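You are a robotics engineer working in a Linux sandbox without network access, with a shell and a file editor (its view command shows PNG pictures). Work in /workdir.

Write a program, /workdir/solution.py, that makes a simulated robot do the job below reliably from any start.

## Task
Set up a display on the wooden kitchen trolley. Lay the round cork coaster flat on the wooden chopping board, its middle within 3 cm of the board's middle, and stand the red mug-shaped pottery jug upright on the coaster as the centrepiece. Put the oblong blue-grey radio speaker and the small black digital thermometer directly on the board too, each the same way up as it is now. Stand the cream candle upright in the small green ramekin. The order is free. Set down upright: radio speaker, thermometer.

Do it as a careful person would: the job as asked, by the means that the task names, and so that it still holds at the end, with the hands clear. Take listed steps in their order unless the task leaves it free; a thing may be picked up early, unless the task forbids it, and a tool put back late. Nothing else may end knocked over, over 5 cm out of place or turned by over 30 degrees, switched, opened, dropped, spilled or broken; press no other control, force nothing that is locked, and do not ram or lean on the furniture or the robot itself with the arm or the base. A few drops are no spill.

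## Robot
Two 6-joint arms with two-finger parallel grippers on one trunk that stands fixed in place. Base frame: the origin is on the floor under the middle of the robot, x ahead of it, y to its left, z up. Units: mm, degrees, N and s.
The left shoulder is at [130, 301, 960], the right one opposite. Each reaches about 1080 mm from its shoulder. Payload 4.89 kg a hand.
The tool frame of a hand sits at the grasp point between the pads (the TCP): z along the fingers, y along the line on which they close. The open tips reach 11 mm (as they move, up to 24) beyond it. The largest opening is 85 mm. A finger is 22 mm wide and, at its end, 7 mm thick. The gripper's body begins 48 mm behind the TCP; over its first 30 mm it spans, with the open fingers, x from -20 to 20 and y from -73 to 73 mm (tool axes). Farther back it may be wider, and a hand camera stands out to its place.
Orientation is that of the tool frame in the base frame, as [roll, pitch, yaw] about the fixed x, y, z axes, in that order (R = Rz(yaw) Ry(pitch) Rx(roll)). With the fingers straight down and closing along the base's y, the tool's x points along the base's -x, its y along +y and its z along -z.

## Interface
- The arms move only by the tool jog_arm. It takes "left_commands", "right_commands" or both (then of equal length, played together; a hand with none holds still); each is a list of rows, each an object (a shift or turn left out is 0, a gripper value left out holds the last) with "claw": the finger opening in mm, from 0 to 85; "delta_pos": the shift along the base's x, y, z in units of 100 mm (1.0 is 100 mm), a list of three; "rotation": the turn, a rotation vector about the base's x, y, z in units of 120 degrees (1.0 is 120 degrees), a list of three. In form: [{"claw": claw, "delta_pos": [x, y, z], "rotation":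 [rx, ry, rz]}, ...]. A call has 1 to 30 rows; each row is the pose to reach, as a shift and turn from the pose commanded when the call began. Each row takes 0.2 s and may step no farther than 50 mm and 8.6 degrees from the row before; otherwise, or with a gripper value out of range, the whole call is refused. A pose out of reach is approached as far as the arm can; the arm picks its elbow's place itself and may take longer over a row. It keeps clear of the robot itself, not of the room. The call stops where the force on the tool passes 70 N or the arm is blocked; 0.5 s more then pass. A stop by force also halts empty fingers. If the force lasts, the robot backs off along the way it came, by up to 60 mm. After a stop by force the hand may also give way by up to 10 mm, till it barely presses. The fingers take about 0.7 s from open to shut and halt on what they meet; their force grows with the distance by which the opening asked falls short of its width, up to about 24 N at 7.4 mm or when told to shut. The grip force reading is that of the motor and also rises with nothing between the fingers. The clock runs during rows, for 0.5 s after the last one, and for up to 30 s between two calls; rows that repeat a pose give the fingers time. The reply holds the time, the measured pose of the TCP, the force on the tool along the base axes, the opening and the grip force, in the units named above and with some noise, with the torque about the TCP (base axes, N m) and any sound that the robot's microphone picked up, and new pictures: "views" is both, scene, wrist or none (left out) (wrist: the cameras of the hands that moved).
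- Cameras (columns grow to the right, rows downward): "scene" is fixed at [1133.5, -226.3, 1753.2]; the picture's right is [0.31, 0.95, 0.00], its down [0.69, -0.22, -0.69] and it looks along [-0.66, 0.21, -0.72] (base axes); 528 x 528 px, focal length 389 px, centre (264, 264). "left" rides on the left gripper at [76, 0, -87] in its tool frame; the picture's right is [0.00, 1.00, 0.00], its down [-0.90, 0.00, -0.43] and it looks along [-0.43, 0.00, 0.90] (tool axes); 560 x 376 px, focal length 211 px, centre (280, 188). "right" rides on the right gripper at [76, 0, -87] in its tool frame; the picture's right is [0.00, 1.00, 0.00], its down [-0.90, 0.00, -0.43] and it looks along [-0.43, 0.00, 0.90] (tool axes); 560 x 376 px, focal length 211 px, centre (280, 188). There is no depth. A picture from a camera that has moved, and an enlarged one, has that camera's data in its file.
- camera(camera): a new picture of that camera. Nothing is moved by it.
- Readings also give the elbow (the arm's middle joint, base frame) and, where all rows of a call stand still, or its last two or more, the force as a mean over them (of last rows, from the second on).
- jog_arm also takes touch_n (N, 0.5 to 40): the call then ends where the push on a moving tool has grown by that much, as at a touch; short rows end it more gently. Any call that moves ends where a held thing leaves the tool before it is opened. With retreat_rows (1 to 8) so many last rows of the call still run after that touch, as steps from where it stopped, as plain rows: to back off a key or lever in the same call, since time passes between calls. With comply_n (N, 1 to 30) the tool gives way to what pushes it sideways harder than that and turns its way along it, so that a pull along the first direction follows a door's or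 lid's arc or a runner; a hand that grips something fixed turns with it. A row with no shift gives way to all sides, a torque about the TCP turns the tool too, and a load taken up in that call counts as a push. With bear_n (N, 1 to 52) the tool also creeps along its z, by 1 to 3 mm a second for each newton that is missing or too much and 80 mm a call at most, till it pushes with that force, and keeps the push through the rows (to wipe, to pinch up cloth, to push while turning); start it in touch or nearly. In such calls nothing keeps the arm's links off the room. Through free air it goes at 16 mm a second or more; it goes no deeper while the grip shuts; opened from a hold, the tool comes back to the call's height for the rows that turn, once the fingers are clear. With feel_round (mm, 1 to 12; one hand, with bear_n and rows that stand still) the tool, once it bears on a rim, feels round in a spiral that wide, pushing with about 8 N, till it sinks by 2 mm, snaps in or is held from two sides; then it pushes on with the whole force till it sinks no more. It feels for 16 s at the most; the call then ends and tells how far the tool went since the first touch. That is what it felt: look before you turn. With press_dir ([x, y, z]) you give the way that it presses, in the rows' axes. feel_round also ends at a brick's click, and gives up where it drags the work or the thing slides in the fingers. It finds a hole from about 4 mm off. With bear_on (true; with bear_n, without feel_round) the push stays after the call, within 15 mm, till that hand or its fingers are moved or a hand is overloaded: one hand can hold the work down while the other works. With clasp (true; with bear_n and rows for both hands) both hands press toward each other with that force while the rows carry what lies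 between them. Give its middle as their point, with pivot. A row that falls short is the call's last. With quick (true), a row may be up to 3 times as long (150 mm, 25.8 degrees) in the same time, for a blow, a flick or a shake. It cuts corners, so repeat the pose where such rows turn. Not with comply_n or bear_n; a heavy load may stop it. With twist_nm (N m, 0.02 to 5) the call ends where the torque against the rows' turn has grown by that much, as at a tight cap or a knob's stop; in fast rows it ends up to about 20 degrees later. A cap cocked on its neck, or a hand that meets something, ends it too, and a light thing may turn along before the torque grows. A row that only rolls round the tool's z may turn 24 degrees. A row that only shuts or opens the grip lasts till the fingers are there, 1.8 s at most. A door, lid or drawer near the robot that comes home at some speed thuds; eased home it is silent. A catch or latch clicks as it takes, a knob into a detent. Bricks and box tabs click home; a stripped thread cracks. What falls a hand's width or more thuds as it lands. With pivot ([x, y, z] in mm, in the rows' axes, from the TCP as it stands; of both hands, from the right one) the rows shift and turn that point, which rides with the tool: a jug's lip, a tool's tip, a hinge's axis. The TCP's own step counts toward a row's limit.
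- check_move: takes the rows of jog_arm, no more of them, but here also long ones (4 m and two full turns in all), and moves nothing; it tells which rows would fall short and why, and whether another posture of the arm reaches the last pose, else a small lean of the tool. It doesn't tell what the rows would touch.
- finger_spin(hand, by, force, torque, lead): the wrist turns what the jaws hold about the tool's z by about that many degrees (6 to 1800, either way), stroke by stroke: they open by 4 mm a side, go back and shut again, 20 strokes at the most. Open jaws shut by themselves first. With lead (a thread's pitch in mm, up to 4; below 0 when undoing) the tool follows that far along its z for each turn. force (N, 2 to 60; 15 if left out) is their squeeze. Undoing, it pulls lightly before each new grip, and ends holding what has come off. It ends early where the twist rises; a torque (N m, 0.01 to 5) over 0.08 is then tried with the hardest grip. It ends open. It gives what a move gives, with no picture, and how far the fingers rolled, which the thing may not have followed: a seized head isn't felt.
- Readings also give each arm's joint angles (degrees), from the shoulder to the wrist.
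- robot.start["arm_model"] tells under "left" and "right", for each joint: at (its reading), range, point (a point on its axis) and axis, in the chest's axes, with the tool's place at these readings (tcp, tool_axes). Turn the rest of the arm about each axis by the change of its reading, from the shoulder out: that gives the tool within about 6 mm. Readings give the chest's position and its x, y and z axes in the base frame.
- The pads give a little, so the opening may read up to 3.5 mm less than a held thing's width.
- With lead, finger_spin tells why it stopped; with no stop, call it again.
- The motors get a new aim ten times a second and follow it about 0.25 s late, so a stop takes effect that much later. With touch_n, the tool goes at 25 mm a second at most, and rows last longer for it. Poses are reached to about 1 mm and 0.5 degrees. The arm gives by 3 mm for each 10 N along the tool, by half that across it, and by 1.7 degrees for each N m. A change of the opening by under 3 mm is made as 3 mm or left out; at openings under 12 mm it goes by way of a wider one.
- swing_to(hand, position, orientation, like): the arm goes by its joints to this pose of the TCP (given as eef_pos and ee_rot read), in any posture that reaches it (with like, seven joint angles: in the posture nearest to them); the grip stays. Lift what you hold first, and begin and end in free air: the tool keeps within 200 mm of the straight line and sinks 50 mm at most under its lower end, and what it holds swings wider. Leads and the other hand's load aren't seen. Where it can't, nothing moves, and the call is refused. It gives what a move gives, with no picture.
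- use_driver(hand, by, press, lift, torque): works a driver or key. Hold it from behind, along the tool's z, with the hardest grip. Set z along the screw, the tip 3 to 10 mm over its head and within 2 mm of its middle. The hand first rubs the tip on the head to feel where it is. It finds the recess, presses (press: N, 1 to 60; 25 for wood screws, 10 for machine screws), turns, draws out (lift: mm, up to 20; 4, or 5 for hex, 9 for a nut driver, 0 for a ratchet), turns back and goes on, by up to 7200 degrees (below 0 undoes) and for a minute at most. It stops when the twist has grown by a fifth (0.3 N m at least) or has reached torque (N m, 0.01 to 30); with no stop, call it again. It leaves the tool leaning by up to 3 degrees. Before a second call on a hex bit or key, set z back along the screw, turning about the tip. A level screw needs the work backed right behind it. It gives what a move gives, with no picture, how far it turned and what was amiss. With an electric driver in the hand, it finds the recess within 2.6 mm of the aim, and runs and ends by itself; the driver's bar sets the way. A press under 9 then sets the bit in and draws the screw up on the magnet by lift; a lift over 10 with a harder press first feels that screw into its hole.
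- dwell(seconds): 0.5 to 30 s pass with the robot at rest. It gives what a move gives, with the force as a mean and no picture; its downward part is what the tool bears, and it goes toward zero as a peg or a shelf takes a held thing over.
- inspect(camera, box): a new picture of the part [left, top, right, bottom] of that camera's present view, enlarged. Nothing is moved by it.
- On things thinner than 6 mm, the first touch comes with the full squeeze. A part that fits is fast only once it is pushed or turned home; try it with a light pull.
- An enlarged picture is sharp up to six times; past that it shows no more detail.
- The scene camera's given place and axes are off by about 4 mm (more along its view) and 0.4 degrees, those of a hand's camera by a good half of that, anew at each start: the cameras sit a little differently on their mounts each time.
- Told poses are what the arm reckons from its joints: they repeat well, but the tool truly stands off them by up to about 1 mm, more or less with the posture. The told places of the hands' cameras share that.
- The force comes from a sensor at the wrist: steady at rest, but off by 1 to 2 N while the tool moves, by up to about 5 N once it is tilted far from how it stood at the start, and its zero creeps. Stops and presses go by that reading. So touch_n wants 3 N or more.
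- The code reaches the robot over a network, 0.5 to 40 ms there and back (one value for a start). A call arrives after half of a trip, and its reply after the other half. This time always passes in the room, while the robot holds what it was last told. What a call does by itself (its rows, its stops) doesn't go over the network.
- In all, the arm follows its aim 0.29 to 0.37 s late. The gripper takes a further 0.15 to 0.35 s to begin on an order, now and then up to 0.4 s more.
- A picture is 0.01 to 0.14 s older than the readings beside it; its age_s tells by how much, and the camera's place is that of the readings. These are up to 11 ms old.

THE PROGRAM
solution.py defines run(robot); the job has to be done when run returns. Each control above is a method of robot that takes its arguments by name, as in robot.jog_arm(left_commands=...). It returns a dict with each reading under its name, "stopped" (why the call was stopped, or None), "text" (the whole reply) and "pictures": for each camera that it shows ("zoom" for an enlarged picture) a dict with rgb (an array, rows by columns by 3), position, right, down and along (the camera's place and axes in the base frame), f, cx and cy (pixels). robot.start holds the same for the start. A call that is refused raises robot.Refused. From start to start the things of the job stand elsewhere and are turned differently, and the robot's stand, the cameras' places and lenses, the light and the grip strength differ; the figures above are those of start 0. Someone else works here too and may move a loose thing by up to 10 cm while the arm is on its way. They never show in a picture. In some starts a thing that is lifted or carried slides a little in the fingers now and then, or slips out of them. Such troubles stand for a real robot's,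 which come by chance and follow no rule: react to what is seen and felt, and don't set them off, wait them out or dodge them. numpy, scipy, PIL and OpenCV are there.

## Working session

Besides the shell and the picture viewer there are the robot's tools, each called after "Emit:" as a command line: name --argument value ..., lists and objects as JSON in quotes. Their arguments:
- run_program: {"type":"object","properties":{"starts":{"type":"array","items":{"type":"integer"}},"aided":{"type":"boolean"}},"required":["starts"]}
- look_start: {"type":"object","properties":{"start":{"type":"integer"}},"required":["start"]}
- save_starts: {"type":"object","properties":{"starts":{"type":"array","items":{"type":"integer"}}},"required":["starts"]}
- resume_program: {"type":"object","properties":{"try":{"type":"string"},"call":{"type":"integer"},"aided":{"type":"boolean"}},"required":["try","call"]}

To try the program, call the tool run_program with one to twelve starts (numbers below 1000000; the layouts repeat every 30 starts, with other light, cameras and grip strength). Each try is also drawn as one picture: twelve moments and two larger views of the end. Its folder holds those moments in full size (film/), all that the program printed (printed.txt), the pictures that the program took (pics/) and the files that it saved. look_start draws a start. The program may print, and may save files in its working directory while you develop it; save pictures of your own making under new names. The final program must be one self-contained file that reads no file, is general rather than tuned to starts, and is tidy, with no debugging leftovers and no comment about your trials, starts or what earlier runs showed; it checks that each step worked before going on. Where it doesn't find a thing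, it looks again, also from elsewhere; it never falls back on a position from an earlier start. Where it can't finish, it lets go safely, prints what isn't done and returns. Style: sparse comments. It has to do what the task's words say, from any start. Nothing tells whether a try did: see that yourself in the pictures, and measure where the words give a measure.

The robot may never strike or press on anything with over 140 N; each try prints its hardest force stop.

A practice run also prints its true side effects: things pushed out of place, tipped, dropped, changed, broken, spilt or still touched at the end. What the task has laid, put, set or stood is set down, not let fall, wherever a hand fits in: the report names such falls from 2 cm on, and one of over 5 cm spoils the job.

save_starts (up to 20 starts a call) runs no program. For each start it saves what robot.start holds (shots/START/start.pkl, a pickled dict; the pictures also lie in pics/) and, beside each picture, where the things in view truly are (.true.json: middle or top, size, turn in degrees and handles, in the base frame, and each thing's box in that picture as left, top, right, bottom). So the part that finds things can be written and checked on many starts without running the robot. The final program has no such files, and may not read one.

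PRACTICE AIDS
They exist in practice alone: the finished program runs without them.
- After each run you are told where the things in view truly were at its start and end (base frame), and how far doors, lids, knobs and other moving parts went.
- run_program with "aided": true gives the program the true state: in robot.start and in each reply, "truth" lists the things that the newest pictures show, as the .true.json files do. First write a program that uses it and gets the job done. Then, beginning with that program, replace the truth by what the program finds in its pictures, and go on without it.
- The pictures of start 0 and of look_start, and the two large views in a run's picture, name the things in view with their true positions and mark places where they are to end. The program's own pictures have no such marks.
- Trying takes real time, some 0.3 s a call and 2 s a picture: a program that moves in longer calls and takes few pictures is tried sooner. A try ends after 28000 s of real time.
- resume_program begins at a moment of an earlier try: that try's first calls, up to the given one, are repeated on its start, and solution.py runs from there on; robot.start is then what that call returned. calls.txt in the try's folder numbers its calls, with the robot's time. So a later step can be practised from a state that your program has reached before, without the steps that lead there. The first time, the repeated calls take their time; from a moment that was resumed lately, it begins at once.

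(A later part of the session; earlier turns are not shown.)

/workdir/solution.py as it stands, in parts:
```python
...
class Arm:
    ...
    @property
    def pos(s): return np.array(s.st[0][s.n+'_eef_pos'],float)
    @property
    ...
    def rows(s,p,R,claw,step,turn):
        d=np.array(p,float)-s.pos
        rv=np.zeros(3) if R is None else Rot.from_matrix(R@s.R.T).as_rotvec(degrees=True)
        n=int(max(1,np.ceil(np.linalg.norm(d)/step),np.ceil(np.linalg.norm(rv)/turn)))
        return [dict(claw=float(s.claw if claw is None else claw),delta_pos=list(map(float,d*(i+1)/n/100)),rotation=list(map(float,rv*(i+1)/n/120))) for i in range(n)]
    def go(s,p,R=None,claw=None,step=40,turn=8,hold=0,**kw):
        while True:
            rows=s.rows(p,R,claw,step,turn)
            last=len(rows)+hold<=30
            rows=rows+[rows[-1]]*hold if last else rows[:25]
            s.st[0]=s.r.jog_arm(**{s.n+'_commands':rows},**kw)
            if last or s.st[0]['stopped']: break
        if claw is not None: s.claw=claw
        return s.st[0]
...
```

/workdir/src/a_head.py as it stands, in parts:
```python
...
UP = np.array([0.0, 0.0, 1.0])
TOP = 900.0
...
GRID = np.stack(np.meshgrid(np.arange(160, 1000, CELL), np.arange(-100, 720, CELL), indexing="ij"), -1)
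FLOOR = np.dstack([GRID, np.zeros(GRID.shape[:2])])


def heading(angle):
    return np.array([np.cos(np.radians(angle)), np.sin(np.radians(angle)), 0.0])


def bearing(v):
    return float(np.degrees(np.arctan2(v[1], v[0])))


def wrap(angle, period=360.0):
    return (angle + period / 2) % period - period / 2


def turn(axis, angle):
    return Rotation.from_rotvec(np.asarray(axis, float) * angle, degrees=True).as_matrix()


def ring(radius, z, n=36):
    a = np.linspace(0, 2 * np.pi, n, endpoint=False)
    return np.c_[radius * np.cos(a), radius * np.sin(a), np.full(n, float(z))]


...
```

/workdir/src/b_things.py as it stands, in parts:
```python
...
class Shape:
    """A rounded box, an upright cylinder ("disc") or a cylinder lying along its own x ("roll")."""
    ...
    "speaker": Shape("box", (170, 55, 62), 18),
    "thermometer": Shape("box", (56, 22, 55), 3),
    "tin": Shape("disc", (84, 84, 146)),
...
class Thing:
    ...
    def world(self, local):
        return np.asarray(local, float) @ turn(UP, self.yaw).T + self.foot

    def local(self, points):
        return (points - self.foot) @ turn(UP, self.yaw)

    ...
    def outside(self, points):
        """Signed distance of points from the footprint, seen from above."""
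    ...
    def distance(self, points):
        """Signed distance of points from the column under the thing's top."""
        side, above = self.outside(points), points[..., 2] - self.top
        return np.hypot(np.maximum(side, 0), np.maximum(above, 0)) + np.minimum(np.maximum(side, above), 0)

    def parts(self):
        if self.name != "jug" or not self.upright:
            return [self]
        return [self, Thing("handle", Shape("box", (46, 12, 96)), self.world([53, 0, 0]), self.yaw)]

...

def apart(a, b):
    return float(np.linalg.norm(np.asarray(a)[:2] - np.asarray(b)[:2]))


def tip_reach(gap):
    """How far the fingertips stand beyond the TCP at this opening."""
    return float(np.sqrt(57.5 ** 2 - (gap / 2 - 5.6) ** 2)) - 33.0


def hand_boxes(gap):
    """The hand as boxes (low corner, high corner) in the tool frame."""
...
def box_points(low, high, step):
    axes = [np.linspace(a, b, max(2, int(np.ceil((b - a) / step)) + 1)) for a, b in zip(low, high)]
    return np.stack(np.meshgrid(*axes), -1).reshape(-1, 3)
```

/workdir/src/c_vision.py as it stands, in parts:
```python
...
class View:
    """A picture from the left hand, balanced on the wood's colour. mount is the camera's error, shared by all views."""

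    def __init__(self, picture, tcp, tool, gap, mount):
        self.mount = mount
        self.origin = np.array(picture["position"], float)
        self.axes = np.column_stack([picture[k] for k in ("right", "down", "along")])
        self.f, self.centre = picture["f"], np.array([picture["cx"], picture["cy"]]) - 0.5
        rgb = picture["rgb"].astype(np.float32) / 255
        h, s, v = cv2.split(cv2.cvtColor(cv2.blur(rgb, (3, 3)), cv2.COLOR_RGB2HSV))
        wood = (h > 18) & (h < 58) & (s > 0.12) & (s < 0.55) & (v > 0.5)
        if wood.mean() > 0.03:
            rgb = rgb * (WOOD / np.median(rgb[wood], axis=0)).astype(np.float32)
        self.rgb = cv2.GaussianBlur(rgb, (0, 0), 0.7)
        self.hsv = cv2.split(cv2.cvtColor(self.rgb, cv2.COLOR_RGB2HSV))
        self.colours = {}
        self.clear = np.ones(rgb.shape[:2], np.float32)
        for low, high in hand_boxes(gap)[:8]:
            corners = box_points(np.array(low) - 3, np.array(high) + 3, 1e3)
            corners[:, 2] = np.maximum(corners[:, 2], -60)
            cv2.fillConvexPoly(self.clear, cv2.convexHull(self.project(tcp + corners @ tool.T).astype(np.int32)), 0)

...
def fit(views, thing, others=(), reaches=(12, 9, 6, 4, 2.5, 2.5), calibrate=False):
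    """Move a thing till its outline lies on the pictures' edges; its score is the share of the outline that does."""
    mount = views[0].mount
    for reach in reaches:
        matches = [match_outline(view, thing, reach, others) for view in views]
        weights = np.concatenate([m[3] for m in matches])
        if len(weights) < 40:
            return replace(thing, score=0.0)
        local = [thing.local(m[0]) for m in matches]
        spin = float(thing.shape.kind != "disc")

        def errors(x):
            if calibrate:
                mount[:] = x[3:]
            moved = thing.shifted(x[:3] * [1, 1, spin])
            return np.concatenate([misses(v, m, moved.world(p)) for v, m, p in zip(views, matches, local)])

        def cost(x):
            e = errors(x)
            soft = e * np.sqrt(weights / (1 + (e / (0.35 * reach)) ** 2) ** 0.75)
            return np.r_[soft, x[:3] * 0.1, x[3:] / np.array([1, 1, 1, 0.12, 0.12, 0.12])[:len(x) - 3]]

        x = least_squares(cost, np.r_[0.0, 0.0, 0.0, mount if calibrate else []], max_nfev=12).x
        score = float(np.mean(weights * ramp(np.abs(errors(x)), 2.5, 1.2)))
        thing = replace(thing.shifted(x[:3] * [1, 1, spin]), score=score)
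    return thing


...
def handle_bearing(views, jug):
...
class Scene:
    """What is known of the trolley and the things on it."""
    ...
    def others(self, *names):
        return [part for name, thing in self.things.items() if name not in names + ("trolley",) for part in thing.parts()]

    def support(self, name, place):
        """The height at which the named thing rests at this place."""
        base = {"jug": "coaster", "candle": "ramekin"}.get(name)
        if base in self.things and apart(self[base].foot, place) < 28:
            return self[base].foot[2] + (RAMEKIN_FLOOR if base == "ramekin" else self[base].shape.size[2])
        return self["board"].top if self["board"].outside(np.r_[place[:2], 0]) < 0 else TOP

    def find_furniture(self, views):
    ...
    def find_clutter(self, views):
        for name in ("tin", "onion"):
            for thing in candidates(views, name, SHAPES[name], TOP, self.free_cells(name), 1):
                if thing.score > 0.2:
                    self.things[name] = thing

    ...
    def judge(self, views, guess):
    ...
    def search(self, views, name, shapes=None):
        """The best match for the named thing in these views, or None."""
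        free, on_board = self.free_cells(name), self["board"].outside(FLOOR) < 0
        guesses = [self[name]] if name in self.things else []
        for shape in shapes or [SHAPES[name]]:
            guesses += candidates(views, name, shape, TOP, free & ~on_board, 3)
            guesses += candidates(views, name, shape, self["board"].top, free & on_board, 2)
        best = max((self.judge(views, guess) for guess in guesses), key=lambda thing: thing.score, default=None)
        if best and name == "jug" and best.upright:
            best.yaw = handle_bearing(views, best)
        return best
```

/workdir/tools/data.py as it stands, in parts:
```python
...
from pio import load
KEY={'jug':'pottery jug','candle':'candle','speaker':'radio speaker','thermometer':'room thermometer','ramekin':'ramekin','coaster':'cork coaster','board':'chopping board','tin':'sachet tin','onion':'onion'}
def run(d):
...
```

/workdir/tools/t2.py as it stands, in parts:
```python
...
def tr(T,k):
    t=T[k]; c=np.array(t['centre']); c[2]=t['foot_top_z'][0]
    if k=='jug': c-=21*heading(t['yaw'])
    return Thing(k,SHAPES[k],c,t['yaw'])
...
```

View /workdir/out/a.png

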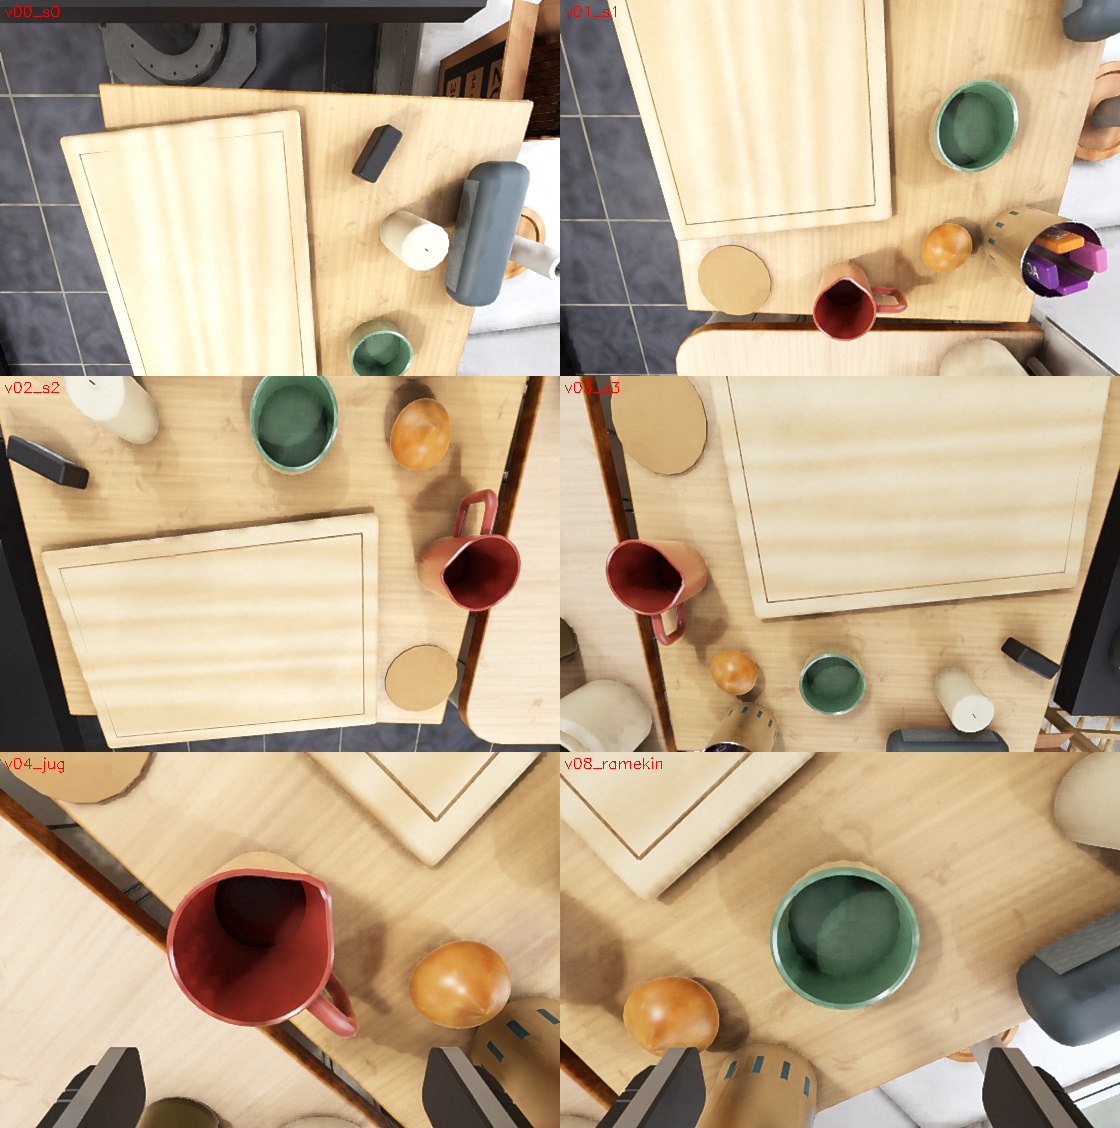

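```bash
cd /workdir; cat > src/d_motion.py <<'E'

# ---------------------------------------------------------------- motion

class Trouble(Exception):
    """A step did not go as planned."""


def downward(azimuth):
    """Fingers down, with the camera's side toward the azimuth."""
    x = heading(azimuth)
    return np.column_stack([x, np.cross(-UP, x), -UP])


def sideways(azimuth, tilt):
    """Fingers toward the azimuth, one above the other, pointing down by the tilt."""
    x = heading(azimuth + 90)
    z = turn(x, tilt) @ heading(azimuth)
    return np.column_stack([x, np.cross(z, x), z])


def at_height(point, z):
    return np.array([point[0], point[1], z], float)


def spin_between(first, second):
    return Rotation.from_matrix(second @ first.T).as_rotvec(degrees=True)


def row(origin, pose):
    return {"delta_pos": ((pose[0] - origin[0]) / 100).tolist(), "rotation": (spin_between(origin[1], pose[1]) / 120).tolist()}


class Arm:
    """Poses are pairs of the TCP's place and the tool's axes."""

    def __init__(self, robot, name):
        self.robot, self.name, self.reply = robot, name, robot.start

    @property
    def tcp(self):
        return np.array(self.reply[f"{self.name}_eef_pos"], float)

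    @property
    def tool(self):
        return Rotation.from_euler("xyz", self.reply[f"{self.name}_ee_rot"], degrees=True).as_matrix()

    @property
    def gap(self):
        return float(self.reply[f"{self.name}_finger_gap"])

    @property
    def azimuth(self):
        return bearing(self.tool[:, 0]) % 360

    def jog(self, rows, **options):
        """Play rows; tells whether they were stopped."""
        self.reply = self.robot.jog_arm(**{f"{self.name}_commands": rows}, **options)
        return bool(self.reply["stopped"])

    def follow(self, poses, step=45.0, **options):
        path = [(self.tcp, self.tool)]
        for tcp, tool in poses:
            start, frame = path[-1]
            spin = spin_between(frame, tool)
            n = int(max(np.linalg.norm(tcp - start) / step, np.linalg.norm(spin) / min(step / 3, 8))) + 1
            path += [(start + (tcp - start) * k / n, turn(spin, k / n) @ frame) for k in range(1, n + 1)]
        for first in range(0, len(path) - 1, 20):
            origin, *ahead = path[first:first + 21]
            if self.jog([row(origin, pose) for pose in ahead + ahead[-1:] * 2], **options):
                return True
        return False

    def move(self, *poses, step=45.0, slack=2.5):
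        tcp, tool = poses[-1]
        for way in (poses, poses[-1:]):
            if self.follow(way, step):
                raise Trouble(f"the {self.name} arm was stopped: {self.reply['stopped']}")
            if np.linalg.norm(self.tcp - tcp) < slack and np.linalg.norm(spin_between(self.tool, tool)) < slack:
                return
        raise Trouble(f"the {self.name} arm fell short of its aim")

    def shift(self, by, step=25.0):
        self.move((self.tcp + by, self.tool), step=step)

    def probe(self, tcp, tool=None, force=4.0):
        """Move slowly toward a place; tells whether something was touched on the way."""
        return self.follow([(tcp, self.tool if tool is None else tool)], 20.0, touch_n=force)

    def set_claw(self, opening):
        self.jog([{"claw": float(opening)}] * 3)

    def fly(self, tcp, azimuth, slack=2.5):
        """Go to a pose with the fingers down, passing above all that stands on the trolley."""
        start, end = (at_height(p, max(p[2], CRUISE)) for p in (self.tcp, tcp))
        self.move((start, self.tool), ((start + end) / 2, downward((self.azimuth + azimuth) / 2)),
                  (end, downward(azimuth)), (tcp, downward(azimuth)), slack=slack)

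E
cat > src/e_plan.py <<'E'

# ---------------------------------------------------------------- planning

@dataclass(frozen=True)
class Grip:
    """A hold from above: the hand's turn against the thing's own, and the TCP's height over its foot."""
    turn: float
    width: float
    height: float
    opening: float

    def pose(self, thing):
        return thing.foot + UP * self.height, (thing.yaw + self.turn) % 360


GRIPS = {
    "candle": [Grip(a, 50, z, 72) for a in range(0, 360, 15) for z in (72, 84)],
    "jug": [Grip(a, 69, 76, 85) for a in (45, 135, 225, 315)],
    "speaker": [Grip(a, 55, 40, gap) for a in (0, 180) for gap in (78, 68)],
    "thermometer": ([Grip(a, 22, 40, gap) for a in (0, 180) for gap in (46, 36)]
                    + [Grip(a, 56, 38, gap) for a in (90, 270) for gap in (78, 70)]),
}


def hand_points(gap):
    return np.vstack([box_points(low, high, 14) for low, high in hand_boxes(gap)])


def clearance(points, obstacles):
    return min(float(obstacle.distance(points).min()) for obstacle in obstacles)


def solid_points(thing):
    """Points on the underside of a thing."""
    cells = [part.world(box_points(np.array(part.shape.size) * [-0.5, -0.5, 0], np.array(part.shape.size) * [0.5, 0.5, 0], 6))
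             for part in thing.parts()]
    return np.vstack([points[part.outside(points) < 2] for points, part in zip(cells, thing.parts())])


def hold_merit(thing, grip, obstacles):
    """How roomy and how easy on the wrist a hold is, or None where it cannot be had."""
    tcp, azimuth = grip.pose(thing)
    if abs(azimuth - 180) > 120:
        return None
    room = clearance(tcp + hand_points(grip.opening) @ downward(azimuth).T, obstacles)
    if room < 1:
        return None
    return min(room, 14) + 0.4 * min(grip.opening - grip.width, 20) - 0.02 * abs(azimuth - 180) - 0.1 * grip.height


def goals(scene, name):
    """The poses in which the named thing may end."""
    thing, board = scene[name], scene["board"]
    if name in BASES:
        base = scene[BASES[name]].foot
        places = [(base, thing.yaw + angle) for angle in range(0, 360, 15)]
    else:
        places = [(board.world([side * x, y, 0]), board.yaw + angle) for side in (-1, 1) for x in (135, 145)
                  for y in ((0,) if name == "speaker" else (0, -70, 70)) for angle in (90, 270)]
    return [replace(thing, foot=at_height(place, scene.support(name, place)), yaw=yaw) for place, yaw in places]


def best_goal(scene, name, grip, places):
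    """The merit and the pose of the best of these places for a thing held by this grip."""
    thing, rated = scene[name], []
    around = [other for other in scene.others(name, "board") if other.name != BASES.get(name)]
    for goal in places:
        merit = hold_merit(goal, grip, scene.others(name) + [SHOULDER])
        room = clearance(solid_points(goal), around)
        if merit is not None and room > 8:
            swing = abs(grip.pose(goal)[1] - grip.pose(thing)[1])
            off_line = abs(scene["board"].local(goal.foot)[1])
            rated.append((merit + 0.3 * min(room, 35) - 0.02 * (swing + off_line + apart(goal.foot, thing.foot)), goal))
    return max(rated, key=lambda pair: pair[0], default=(None, None))


def choose_grip(scene, name):
    """The best grip and goal for the named thing."""
    obstacles = scene.others(name) + [SHOULDER]
    merits = [(hold_merit(scene[name], grip, obstacles), grip) for grip in GRIPS[name]]
    rated = []
    for merit, grip in sorted((pair for pair in merits if pair[0] is not None), key=lambda pair: -pair[0])[:6]:
        worth, goal = best_goal(scene, name, grip, goals(scene, name))
        if goal:
            rated.append((merit + 0.5 * worth, grip, goal))
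    if not rated:
        raise Trouble(f"no room to take and place the {name}")
    return max(rated, key=lambda option: option[0])[1:]


def route(scene, obstacles, cloud, start, end, swing):
    """A low way over the trolley for points that ride with the TCP: its corners, each with the turn made by then."""
    trolley = scene["trolley"]
    half = np.array(trolley.shape.size) * [0.5, 0.5, 0] - [60, 60, 0]
    options = []
    for via in [(start + end) / 2, *trolley.world(box_points(-half, half, 60))]:
        legs = apart(start, via), apart(via, end)
        length = max(sum(legs), 1.0)
        if length > apart(start, end) + 200 or (options and length > min(option[0] for option in options)):
            continue
        shares = np.linspace(0, 1, int(max(length / 15, abs(swing) / 8)) + 2)
        knots = [0, max(legs[0], 0.5) / (length + 0.5), 1]
        places = np.column_stack([np.interp(shares, knots, [start[k], via[k], end[k]]) for k in (0, 1)] + [0 * shares])
        swept = np.vstack([place + cloud @ turn(UP, swing * share).T for place, share in zip(places, shares)])
        z = max(start[2], end[2])
        for obstacle in obstacles:
            near = obstacle.outside(swept) < 10
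            if near.any():
                z = max(z, obstacle.top + HEADROOM - swept[near, 2].min())
        corners = [(at_height(p, z), swing * share) for p, share in zip((start, via, end), knots)]
        options.append((length + 5 * (z - max(start[2], end[2])), corners))
    return min(options, key=lambda option: option[0])[1]

E
cat > src/f_job.py <<'E'

# ---------------------------------------------------------------- the job

class Job:
    def __init__(self, robot):
        self.robot = robot
        self.left, self.right = Arm(robot, "left"), Arm(robot, "right")
        self.scene = Scene()
        self.mount = np.zeros(6)

    def picture(self, box):
        zoom = self.robot.inspect(camera="left", box=list(box))["pictures"]["zoom"]
        return View(zoom, self.left.tcp, self.left.tool, self.left.gap, self.mount)

    def survey(self):
        """Look over the whole trolley, from more sides while something is missing."""
        if self.left.gap < 80:
            self.left.set_claw(85)
        views = []
        for number, stations in enumerate(STATIONS):
            for x, y, azimuth in sorted(stations, key=lambda station: apart(station, self.left.tcp)):
                self.left.fly(np.array([x, y, SURVEY_HEIGHT]), azimuth, slack=30)
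                views.append(self.picture(WIDE))
            if (number or self.scene.things) and self.scene.update(views):
                return

    def examine(self, name):
        """Find the named thing anew from where the left hand is."""
        view = self.picture(CLOSE)
        if not self.scene.locate([view], name, SURE):
            raise Trouble(f"the {name} is not where it was expected")
        return view

    def hover(self, name):
        """Look at the named thing from straight above."""
        for _ in range(3):
            place = self.scene[name].foot
            self.left.fly(at_height(place, 1050) - [20, 0, 0], 180, slack=30)
            view = self.examine(name)
            if apart(place, self.scene[name].foot) < 25:
                return view
        raise Trouble(f"the {name} does not keep its place")

    def aim(self, name):
        """Bring the hand over the named thing, ready to take it; gives the grip and the goal."""
        for looks in range(5):
            grip, goal = choose_grip(self.scene, name)
            tcp, azimuth = grip.pose(self.scene[name])
            if looks and apart(tcp, self.left.tcp) < 15 and abs(azimuth - self.left.azimuth) < 20:
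                return grip, goal
            self.left.fly(at_height(tcp, CRUISE), azimuth, slack=10)
            self.examine(name)
        raise Trouble(f"the {name} does not keep its place")

    def take(self, thing, grip):
        tcp, azimuth = grip.pose(thing)
        self.left.set_claw(grip.opening)
        self.left.move((at_height(tcp, CRUISE), downward(azimuth)))
        self.left.move((at_height(tcp, max(thing.top + 45, TOP + 135)), downward(azimuth)))
        if self.left.probe(tcp, downward(azimuth)):
            raise Trouble(f"the fingers met something on the way down to the {thing.name}")
        self.left.set_claw(0)
        if abs(self.left.gap - grip.width) > 7:
            self.left.set_claw(grip.opening)
            raise Trouble(f"the fingers did not close on the {thing.name}")

    def held(self, thing, grip):
        return replace(thing, foot=self.left.tcp - UP * grip.height, yaw=self.left.azimuth - grip.turn)

    def carry(self, thing, grip, place, azimuth):
        """Bring the held thing over a place, keeping it low."""
        hand = self.left
        cloud = np.vstack([hand_points(grip.width) @ hand.tool.T, solid_points(self.held(thing, grip)) - hand.tcp])
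        first = hand.azimuth
        end = at_height(place, place[2] + grip.height + HEADROOM)
        corners = route(self.scene, self.scene.others(thing.name), cloud, hand.tcp, end, azimuth - first)
        hand.move(*[(tcp, downward(first + swing)) for tcp, swing in corners], step=20)
        if abs(hand.gap - grip.width) > 7:
            raise Trouble(f"the {thing.name} is no longer held")

    def set_down(self, goal, grip):
        tcp, azimuth = grip.pose(goal)
        touched = self.left.probe(tcp - UP * 7, downward(azimuth))
        if not touched or self.left.tcp[2] > tcp[2] + 28:
            raise Trouble(f"the {goal.name} did not come to rest where it should")
        self.left.set_claw(min(grip.opening, grip.width + 16))
        self.left.move((at_height(self.left.tcp, goal.top + 40), self.left.tool), step=12)
        self.left.move((at_height(self.left.tcp, max(CRUISE, goal.top + 70)), self.left.tool))
        self.left.set_claw(85)
        self.scene.things[goal.name] = goal

    def confirm_goal(self, thing, grip, goal):
        """With the thing in hand, look at what it is to stand on; gives the goal as it lies now."""
        name, scene = thing.name, self.scene
        azimuth = grip.pose(goal)[1]
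        base = BASES.get(name, "board")
        before = scene[base]
        stand = at_height(goal.foot - heading(azimuth) * 72, before.top) if name in BASES else goal.foot
        self.carry(thing, grip, stand, azimuth)
        scene.things[name] = self.held(thing, grip)
        if name not in BASES:
            return goal
        if not scene.locate([self.picture(AHEAD)], base, FOUND):
            raise Trouble(f"the {base} is not where it was expected")
        if base == "coaster" and apart(scene[base].foot, scene["board"].foot) > 22:
            raise Trouble("the coaster is off the board's middle")
        return replace(goal, foot=at_height(scene[base].foot, goal.foot[2]))

    def transfer(self, name):
        grip, goal = self.aim(name)
        thing = self.scene[name]
        self.take(thing, grip)
        try:
            goal = self.confirm_goal(thing, grip, goal)
            if apart(goal.foot, self.left.tcp) > 2:
                self.carry(thing, grip, goal.foot, grip.pose(goal)[1])
            self.set_down(goal, grip)
        except Trouble:
            if abs(self.left.gap - grip.width) < 7:
                self.carry(thing, grip, thing.foot, grip.pose(thing)[1])
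                self.set_down(thing, grip)
            raise
        self.examine(name)

    def drag_coaster(self, way, behind):
        """Press on the coaster, this far behind its middle, and slide it along the way."""
        coaster, hand = self.scene["coaster"], self.left
        spot = coaster.foot - way / np.linalg.norm(way) * behind
        obstacles = self.scene.others("coaster", "board") + [SHOULDER]
        contact = at_height(spot, coaster.top + tip_reach(DRAG_GAP))

        def merit(azimuth):
            points = np.vstack([contact + way * k + hand_points(DRAG_GAP) @ downward(azimuth).T for k in (0, 0.5, 1)])
            return min(clearance(points, obstacles), 25) - 0.03 * abs(azimuth - 180) - 0.1 * abs(wrap(azimuth - bearing(way), 180))

        azimuth = max(range(75, 286, 15), key=merit)
        hand.set_claw(DRAG_GAP)
        hand.fly(contact + UP * 20, azimuth)
        if not hand.probe(contact - UP * 6, force=3) or hand.tcp[2] > contact[2] + 8:
            raise Trouble("the fingers did not come down on the coaster")
        hand.jog([{}] * 4, bear_n=6)
        hand.follow([(hand.tcp + way, hand.tool)], 5.0, bear_n=6)
        hand.shift(UP * 25)
        self.scene.things["coaster"] = replace(coaster, foot=coaster.foot + 0.8 * way)
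        hand.move((at_height(hand.tcp, 1050), hand.tool), slack=30)
        hand.set_claw(85)

    def overhang_coaster(self):
        """Slide the coaster till a third of it stands out over the trolley's front edge."""
        for _ in range(6):
            view = self.hover("coaster")
            trolley = fit([view], self.scene["trolley"], self.scene.others(), reaches=(6, 4, 2.5))
            inside = trolley.local(self.scene["coaster"].foot)[1] + trolley.shape.size[1] / 2
            if inside < 20:
                return
            self.drag_coaster(heading(trolley.yaw - 90) * min((inside - 15) * 1.2, inside - 10), 15)
        raise Trouble("the coaster does not slide to the edge")

    def pinch_coaster(self):
        hand, tool = self.right, sideways(PINCH_AZIMUTH, 0)
        ahead = tool[:, 2]

        def pinch():
            return at_height(self.scene["coaster"].foot, TOP + 3) - ahead * (50 - PINCH_DEPTH + tip_reach(0))

        hand.move((pinch() - ahead * 150 + [-100, 0, 150], tool), (pinch() - ahead * 90, tool))
        hand.set_claw(24)
        hand.move((pinch() - ahead * 45, tool), step=20)
        before = pinch()
        self.examine("coaster")
        if apart(before, pinch()) > 5:
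            raise Trouble("the coaster has moved")
        if hand.probe(pinch(), tool) and apart(hand.tcp, pinch()) > 8:
            raise Trouble("the fingers met something on the way to the coaster")
        hand.set_claw(0)
        if not 2 < hand.gap < 9:
            raise Trouble("the fingers did not close on the coaster")

    def lay_coaster(self):
        """Lower the coaster's far edge onto the board, then let the near edge down on the lower finger."""
        hand, board, ahead = self.right, self.scene["board"], heading(PINCH_AZIMUTH)
        span = 100 - PINCH_DEPTH + tip_reach(0)

        def pose(edge, tilt):
            tool = sideways(PINCH_AZIMUTH, tilt)
            return edge - tool[:, 2] * span, tool

        edge = hand.tcp + ahead * span
        hand.move(*[pose(edge + UP * rise, tilt) for rise, tilt in ((8, 0), (20, 14), (36, 28))], step=10)
        tcp, tool = pose(at_height(board.foot + ahead * 42, board.top + 2.5), 28)
        disc = ring(50, 0)[:, [0, 2, 1]] + [0, 0, span - 50]
        cloud = np.vstack([hand_points(5), disc]) @ tool.T
        corners = route(self.scene, self.scene.others("coaster", "board"), cloud, hand.tcp, tcp + UP * 18, 0)
        hand.move(*[(corner, tool) for corner, _ in corners], step=20)
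        if not hand.probe(tcp - UP * 9, tool, force=3):
            raise Trouble("the coaster did not touch the board")
        tip = at_height(hand.tcp + tool[:, 2] * tip_reach(0) - ahead * 8, board.top + 8)
        hand.set_claw(36)
        steep = sideways(PINCH_AZIMUTH, 50)
        hand.move((tip - steep[:, 2] * tip_reach(36) + steep[:, 1] * np.sign(steep[2, 1]) * 18, steep), step=7)
        hand.shift(-ahead * 45, step=6)
        hand.shift(UP * 100)
        self.scene.things["coaster"] = replace(self.scene["coaster"], foot=at_height(board.foot, board.top))

    def park_right(self):
        hand = self.right
        if hand.tcp[2] < TOP + 25:
            hand.set_claw(24)
            hand.shift(-hand.tool[:, 2] * 60)
        hand.move((at_height(hand.tcp, max(hand.tcp[2], CRUISE)), hand.tool), slack=30)
        hand.move(((hand.tcp + PARK) / 2 + [50, 0, 0], hand.tool), (PARK, downward(180)), slack=30)

    def place_coaster(self):
        if self.scene["coaster"].foot[2] < TOP + 5:
            self.overhang_coaster()
            try:
                self.pinch_coaster()
                self.left.fly(np.array([500.0, 400.0, SURVEY_HEIGHT]), 180, slack=30)
                self.lay_coaster()
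            finally:
                self.park_right()
        for _ in range(5):
            view = self.hover("coaster")
            way = at_height(self.scene["board"].foot - self.scene["coaster"].foot, 0)
            if np.linalg.norm(way) < 10:
                return
            self.drag_coaster(way * 1.1, -12)

    def unfinished(self):
        """The things that do not yet stand as asked."""
        things = self.scene.things

        def done(name):
            base = BASES.get(name, "board")
            if name not in things or base not in things or not things[name].upright:
                return False
            if name == "coaster":
                return apart(things[name].foot, things[base].foot) < 22
            if name in BASES:
                return apart(things[name].foot, things[base].foot) < 16 and (name == "candle" or done(base))
            return things[base].outside(solid_points(things[name])).max() < -3

        return [name for name in ORDER if not done(name)]

    def work(self):
        self.park_right()
        tries = dict.fromkeys(ORDER, 0)
        while True:
            self.survey()
            todo = self.unfinished()
            ready = [name for name in todo if tries[name] < 5 and {name, BASES.get(name, "board")} <= set(self.scene.things)
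                     and BASES.get(name) not in todo]
            if not ready:
                return todo
            name = min(ready, key=lambda name: tries[name] // 2)
            tries[name] += 1
            try:
                if name == "coaster":
                    self.place_coaster()
                else:
                    self.transfer(name)
            except Trouble as trouble:
                print(f"Looking again: {trouble}.")


def run(robot):
    todo = Job(robot).work()
    print("Not done: " + ", ".join(todo) if todo else "The display is set up.")
E
python3 - <<'E'
import re
p='src/a_head.py'; s=open(p).read()
s=s.replace('''FLOOR = np.dstack([GRID, np.zeros(GRID.shape[:2])])
''','''FLOOR = np.dstack([GRID, np.zeros(GRID.shape[:2])])

ORDER = ("candle", "coaster", "jug", "speaker", "thermometer")
BASES = {"jug": "coaster", "candle": "ramekin"}
FOUND, SURE = 0.25, 0.42

CRUISE = 1075.0
HEADROOM = 18.0
PARK = np.array([450.0, -400.0, 1200.0])
SURVEY_HEIGHT = 1300.0
STATIONS = (((400, 305, 180), (680, 305, 180)), ((570, 200, 90), (570, 430, 270)),
            ((380, 130, 135), (420, 470, 225), (660, 130, 135), (660, 450, 225)))
WIDE, CLOSE, AHEAD = (120, 0, 440, 215), (130, 60, 430, 262), (130, 0, 430, 202)
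DRAG_GAP = 20.0
PINCH_AZIMUTH, PINCH_DEPTH = 68.0, 22.0
''')
open(p,'w').write(s)
p='src/b_things.py'; s=open(p).read()
s=s.replace('''def apart(a, b):''','''SHOULDER = Thing("shoulder", Shape("disc", (170, 170, 400)), np.array([130.0, 301.0, TOP]))


def apart(a, b):''')
open(p,'w').write(s)
p='src/c_vision.py'; s=open(p).read()
s=s.replace('''base = {"jug": "coaster", "candle": "ramekin"}.get(name)''','''base = BASES.get(name)''')
s=s.rstrip('\n')+'''

    def locate(self, views, name, least):
        """Update the named thing from these views; tells whether it was found."""
        thing = self.judge(views, self[name]) if name in self.things else None
        if thing is None or thing.score < 0.55:
            thing = self.search(views, name)
        if thing is None or thing.score < least:
            return False
        if name == "jug" and thing.upright:
            thing.yaw = handle_bearing(views, thing)
        self.things[name] = thing
        return True

    def update(self, views):
        """Find everything anew; tells whether nothing is missing."""
        first = "trolley" not in self.things
        board = None if first else fit(views, self["board"], self.others("board"))
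        if board and board.score > 0.5:
            self.things["board"] = board
        elif not self.find_furniture(views):
            return False
        names = ("jug", "ramekin", "speaker", "candle", "thermometer", "coaster")
        for name in names:
            if not self.locate(views, name, FOUND):
                self.things.pop(name, None)
        self.find_clutter(views)
        return all(name in self.things for name in names)

'''
s=s.replace('''        best = max((self.judge(views, guess) for guess in guesses), key=lambda thing: thing.score, default=None)
        if best and name == "jug" and best.upright:
            best.yaw = handle_bearing(views, best)
        return best
''','''        return max((self.judge(views, guess) for guess in guesses), key=lambda thing: thing.score, default=None)
''')
open(p,'w').write(s)
E
cat > tools/dev.py <<'E'


# ======== development wrapper ========
import json as _json, time as _time, pickle as _pickle, traceback as _tb
np.set_printoptions(precision=1, suppress=True, linewidth=200)
_KEY = {'pottery jug': 'jug', 'candle': 'candle', 'radio speaker': 'speaker', 'room thermometer': 'thermometer', 'ramekin': 'ramekin',
        'cork coaster': 'coaster', 'chopping board': 'board', 'sachet tin': 'tin', 'onion': 'onion'}
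_T = {}; _S = {'n': 0, 'clock': 0, 'pic': 0}
_F = open('log.txt', 'w')
def _log(*a):
    print('%3d %6.1f' % (_S['n'], _S['clock']), *a, file=_F, flush=True)
def _see(r):
    if 'clock' in r: _S['clock'] = r['clock']
    for t in r.get('truth') or []:
        k = _KEY.get(t['name'])
        if not k: continue
        o = _T.get(k)
        if o is None or np.linalg.norm(np.subtract(o['centre'], t['centre'])) > 2.5 or abs(o.get('tilt', 0) - t.get('tilt', 0)) > 2 or abs(wrap(o.get('yaw', 0) - t.get('yaw', 0))) > 3:
            _log('   TRUE', k, t['centre'], 'yaw', t.get('yaw'), 'tilt', t.get('tilt'), 'foot', t.get('foot_top_z'))
        _T[k] = t
class _Proxy:
    def __init__(s, r):
        s.r = r; s.start = r.start; s.Refused = r.Refused; _see(r.start)
    def __getattr__(s, k):
        f = getattr(s.r, k)
        def g(**kw):
            r = f(**kw); _S['n'] += 1
            if 'clock' in r: _S['clock'] = r['clock']
            if k == 'jog_arm':
                h = 'left' if 'left_commands' in kw else 'right'; rows = kw[h + '_commands']
                _log('  jog', h[0], len(rows), {a: b for a, b in kw.items() if 'commands' not in a} or '', 'claw=%s' % rows[0]['claw'] if 'claw' in rows[0] else '',
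                     r[h + '_eef_pos'], r[h + '_ee_rot'], 'F', r[h + '_wrist_force'], 'T', r[h + '_wrist_torque'], 'gap', r[h + '_finger_gap'], 'STOP ' + r['stopped'][:110] if r['stopped'] else '',
                     ' '.join(l for l in r['text'].split('\n') if 'sound' in l or 'short' in l or 'heard' in l)[:200])
            elif k != 'inspect': _log('  call', k, r.get('text', '')[:200])
            _see(r)
            return r
        return g
def _err(t):
    g = _T.get(t.name)
    if not g: return ''
    c = np.array(g['centre'], float)
    if t.name == 'jug': c -= 21 * heading(g['yaw'])
    return 'err %s %s' % ((t.foot - c)[:2], '%.0f' % wrap(t.yaw - g['yaw'], 360 if t.name == 'jug' else 180) if t.shape.kind != 'disc' or t.name == 'jug' else '')
def _show(t):
    return 'None' if t is None else '%s %s %s yaw %.0f score %.2f %s' % (t.name, '' if t.upright else t.shape, t.foot, t.yaw, t.score, _err(t))
def _wrap(cls, name, after=None, before=None):
    f = getattr(cls, name) if cls else globals()[name]
    def g(*a, **k):
        if before: before(*a, **k)
        try: r = f(*a, **k)
        except Trouble as e:
            if not getattr(e, 'seen', 0): _log('TROUBLE', name, e); e.seen = 1
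            raise
        if after: after(r, *a, **k)
        return r
    if cls: setattr(cls, name, g)
    else: globals()[name] = g
_vi = View.__init__
def _vinit(s, picture, tcp, tool, gap, mount, *a, **k):
    _vi(s, picture, tcp, tool, gap, mount, *a, **k); n = _S['n']
    cv2.imwrite('v%03d.png' % n, picture['rgb'][:, :, ::-1])
    d = {k: v for k, v in picture.items() if k != 'rgb'}
    _pickle.dump(dict(pic=d, tcp=tcp, tool=tool, gap=gap, mount=mount.copy(), truth=dict(_T),
                      things={k: (t.shape.kind, t.shape.size, t.shape.rounding, t.foot, t.yaw) for k, t in _S['job'].scene.things.items()}), open('v%03d.pkl' % n, 'wb'))
    _log('  picture v%03d' % n)
View.__init__ = _vinit
_wrap(Job, '__init__', after=lambda r, s, *a: _S.update(job=s))
_wrap(Scene, 'search', after=lambda r, s, v, n, *a, **k: _log('    search', n, '->', _show(r)))
_wrap(Scene, 'locate', after=lambda r, s, v, n, *a, **k: _log('  LOC%d' % len(v), r, _show(s.things.get(n))))
_wrap(Scene, 'update', after=lambda r, s, v: _log('UPDATE', r, _show(s.things.get('board')), '|', _show(s.things.get('trolley')), [k for k in ('tin', 'onion') if k in s.things]))
_wrap(None, 'choose_grip', after=lambda r, s, n, *a, **k: _log('  grip', r[0], 'goal', r[1].foot, '%.0f' % r[1].yaw))
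for _m in [m for m in vars(Job) if not m.startswith('_') and m not in ('picture', 'held', 'unfinished', 'work') and callable(getattr(Job, m))]:
    _wrap(Job, _m, before=lambda s, *a, _m=_m, **k: _log('>', _m, *[x if isinstance(x, (str, np.ndarray, int, float)) else '' for x in a]))
_run = run
def run(robot):
    t0 = _time.process_time()
    try: _run(_Proxy(robot))
    except Exception:
        _log(_tb.format_exc()); raise
    _log('END cpu %.0f' % (_time.process_time() - t0))
E
cat > tools/mk.sh <<'E'
#!/bin/bash
# mk.sh dev [extra] | mk.sh final
cd /workdir
if [ "$1" = dev ]; then cat src/*.py tools/dev.py $2 > solution.py; else cat src/*.py > solution.py; fi
python3 -m py_compile solution.py && wc -l solution.py
E
chmod +x tools/mk.sh; tools/mk.sh dev
```

```text
1085 solution.py
```

Emit:
run_program --starts '[0,2]' --aided true

```text
start 0: the program ran to its end; ended at 302 s after 141 calls; force stops 0; side effects: none; picture: runs/009_start0/film.png
truly, at the start (base frame, mm): cork coaster middle [815.0, 100.0, 902.0], turned 0.0 degrees; chopping board middle [559.0, 206.0, 909.0], turned -2.0 degrees; pottery jug middle [820.0, 271.0, 950.0], turned 90.0 degrees; radio speaker middle [470.0, 495.0, 931.0], turned 0.0 degrees; room thermometer middle [351.0, 421.0, 927.0], turned 36.0 degrees; candle middle [498.0, 422.0, 950.0], turned -170.0 degrees; ramekin middle [619.0, 413.0, 922.0], turned 4.0 degrees; cocoa sachet middle [735.0, 461.0, 971.0], turned -69.0 degrees; cocoa sachet middle [748.0, 490.0, 974.0], turned -159.0 degrees; cocoa sachet middle [764.0, 448.0, 974.0], turned 21.0 degrees; cocoa sachet middle [777.0, 477.0, 971.0], turned 111.0 degrees; sachet tin middle [756.0, 469.0, 957.0], turned -2.0 degrees; onion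 middle [763.0, 377.0, 932.0], turned 0.0 degrees
truly, at the end (base frame, mm): cork coaster middle [558.0, 205.0, 920.0], turned 1.0 degrees; chopping board middle [559.0, 206.0, 909.0], turned -2.0 degrees; pottery jug middle [561.0, 223.0, 973.0], turned 90.0 degrees; radio speaker middle [426.0, 208.0, 949.0], turned 88.0 degrees; room thermometer middle [705.0, 199.0, 945.0], turned 88.0 degrees; candle middle [620.0, 411.0, 955.0], turned -173.0 degrees; ramekin middle [619.0, 413.0, 922.0], turned 4.0 degrees
truly, parts that move: kitchen trolley drawer slides from 0 (shut) to 280 (open) mm: 0 at the start, 0 to 0 on the way, 0 at the end
Looking again: the coaster is not where it was expected.
The display is set up.

start 2: the program ran to its end; ended at 282 s after 134 calls; force stops 0; side effects: none; picture: runs/009_start2/film.png
truly, at the start (base frame, mm): cork coaster middle [765.0, 150.0, 902.0], turned 0.0 degrees; chopping board middle [509.0, 256.0, 909.0], turned -2.0 degrees; pottery jug middle [770.0, 321.0, 950.0], turned 90.0 degrees; radio speaker middle [349.0, 508.0, 931.0], turned 50.0 degrees; room thermometer middle [277.0, 313.0, 927.0], turned 89.0 degrees; candle middle [502.0, 463.0, 950.0], turned -97.0 degrees; ramekin middle [590.0, 490.0, 922.0], turned 0.0 degrees; cocoa sachet middle [685.0, 511.0, 971.0], turned -69.0 degrees; cocoa sachet middle [698.0, 540.0, 974.0], turned -159.0 degrees
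truly, at the end (base frame, mm): cork coaster middle [509.0, 256.0, 920.0], turned 1.0 degrees; chopping board middle [509.0, 256.0, 909.0], turned -2.0 degrees; pottery jug middle [509.0, 277.0, 973.0], turned 90.0 degrees; radio speaker middle [366.0, 259.0, 949.0], turned 88.0 degrees; room thermometer middle [277.0, 313.0, 927.0], turned 89.0 degrees; candle middle [591.0, 492.0, 955.0], turned -83.0 degrees; ramekin middle [590.0, 490.0, 922.0], turned 0.0 degrees
truly, parts that move: kitchen trolley drawer slides from 0 (shut) to 280 (open) mm: 0 at the start, 0 to 0 on the way, 0 at the end
Looking again: no room to take and place the thermometer.
Looking again: no room to take and place the thermometer.
Looking again: no room to take and place the thermometer.
Looking again: no room to take and place the thermometer.
Looking again: no room to take and place the thermometer.
Not done: thermometer
```

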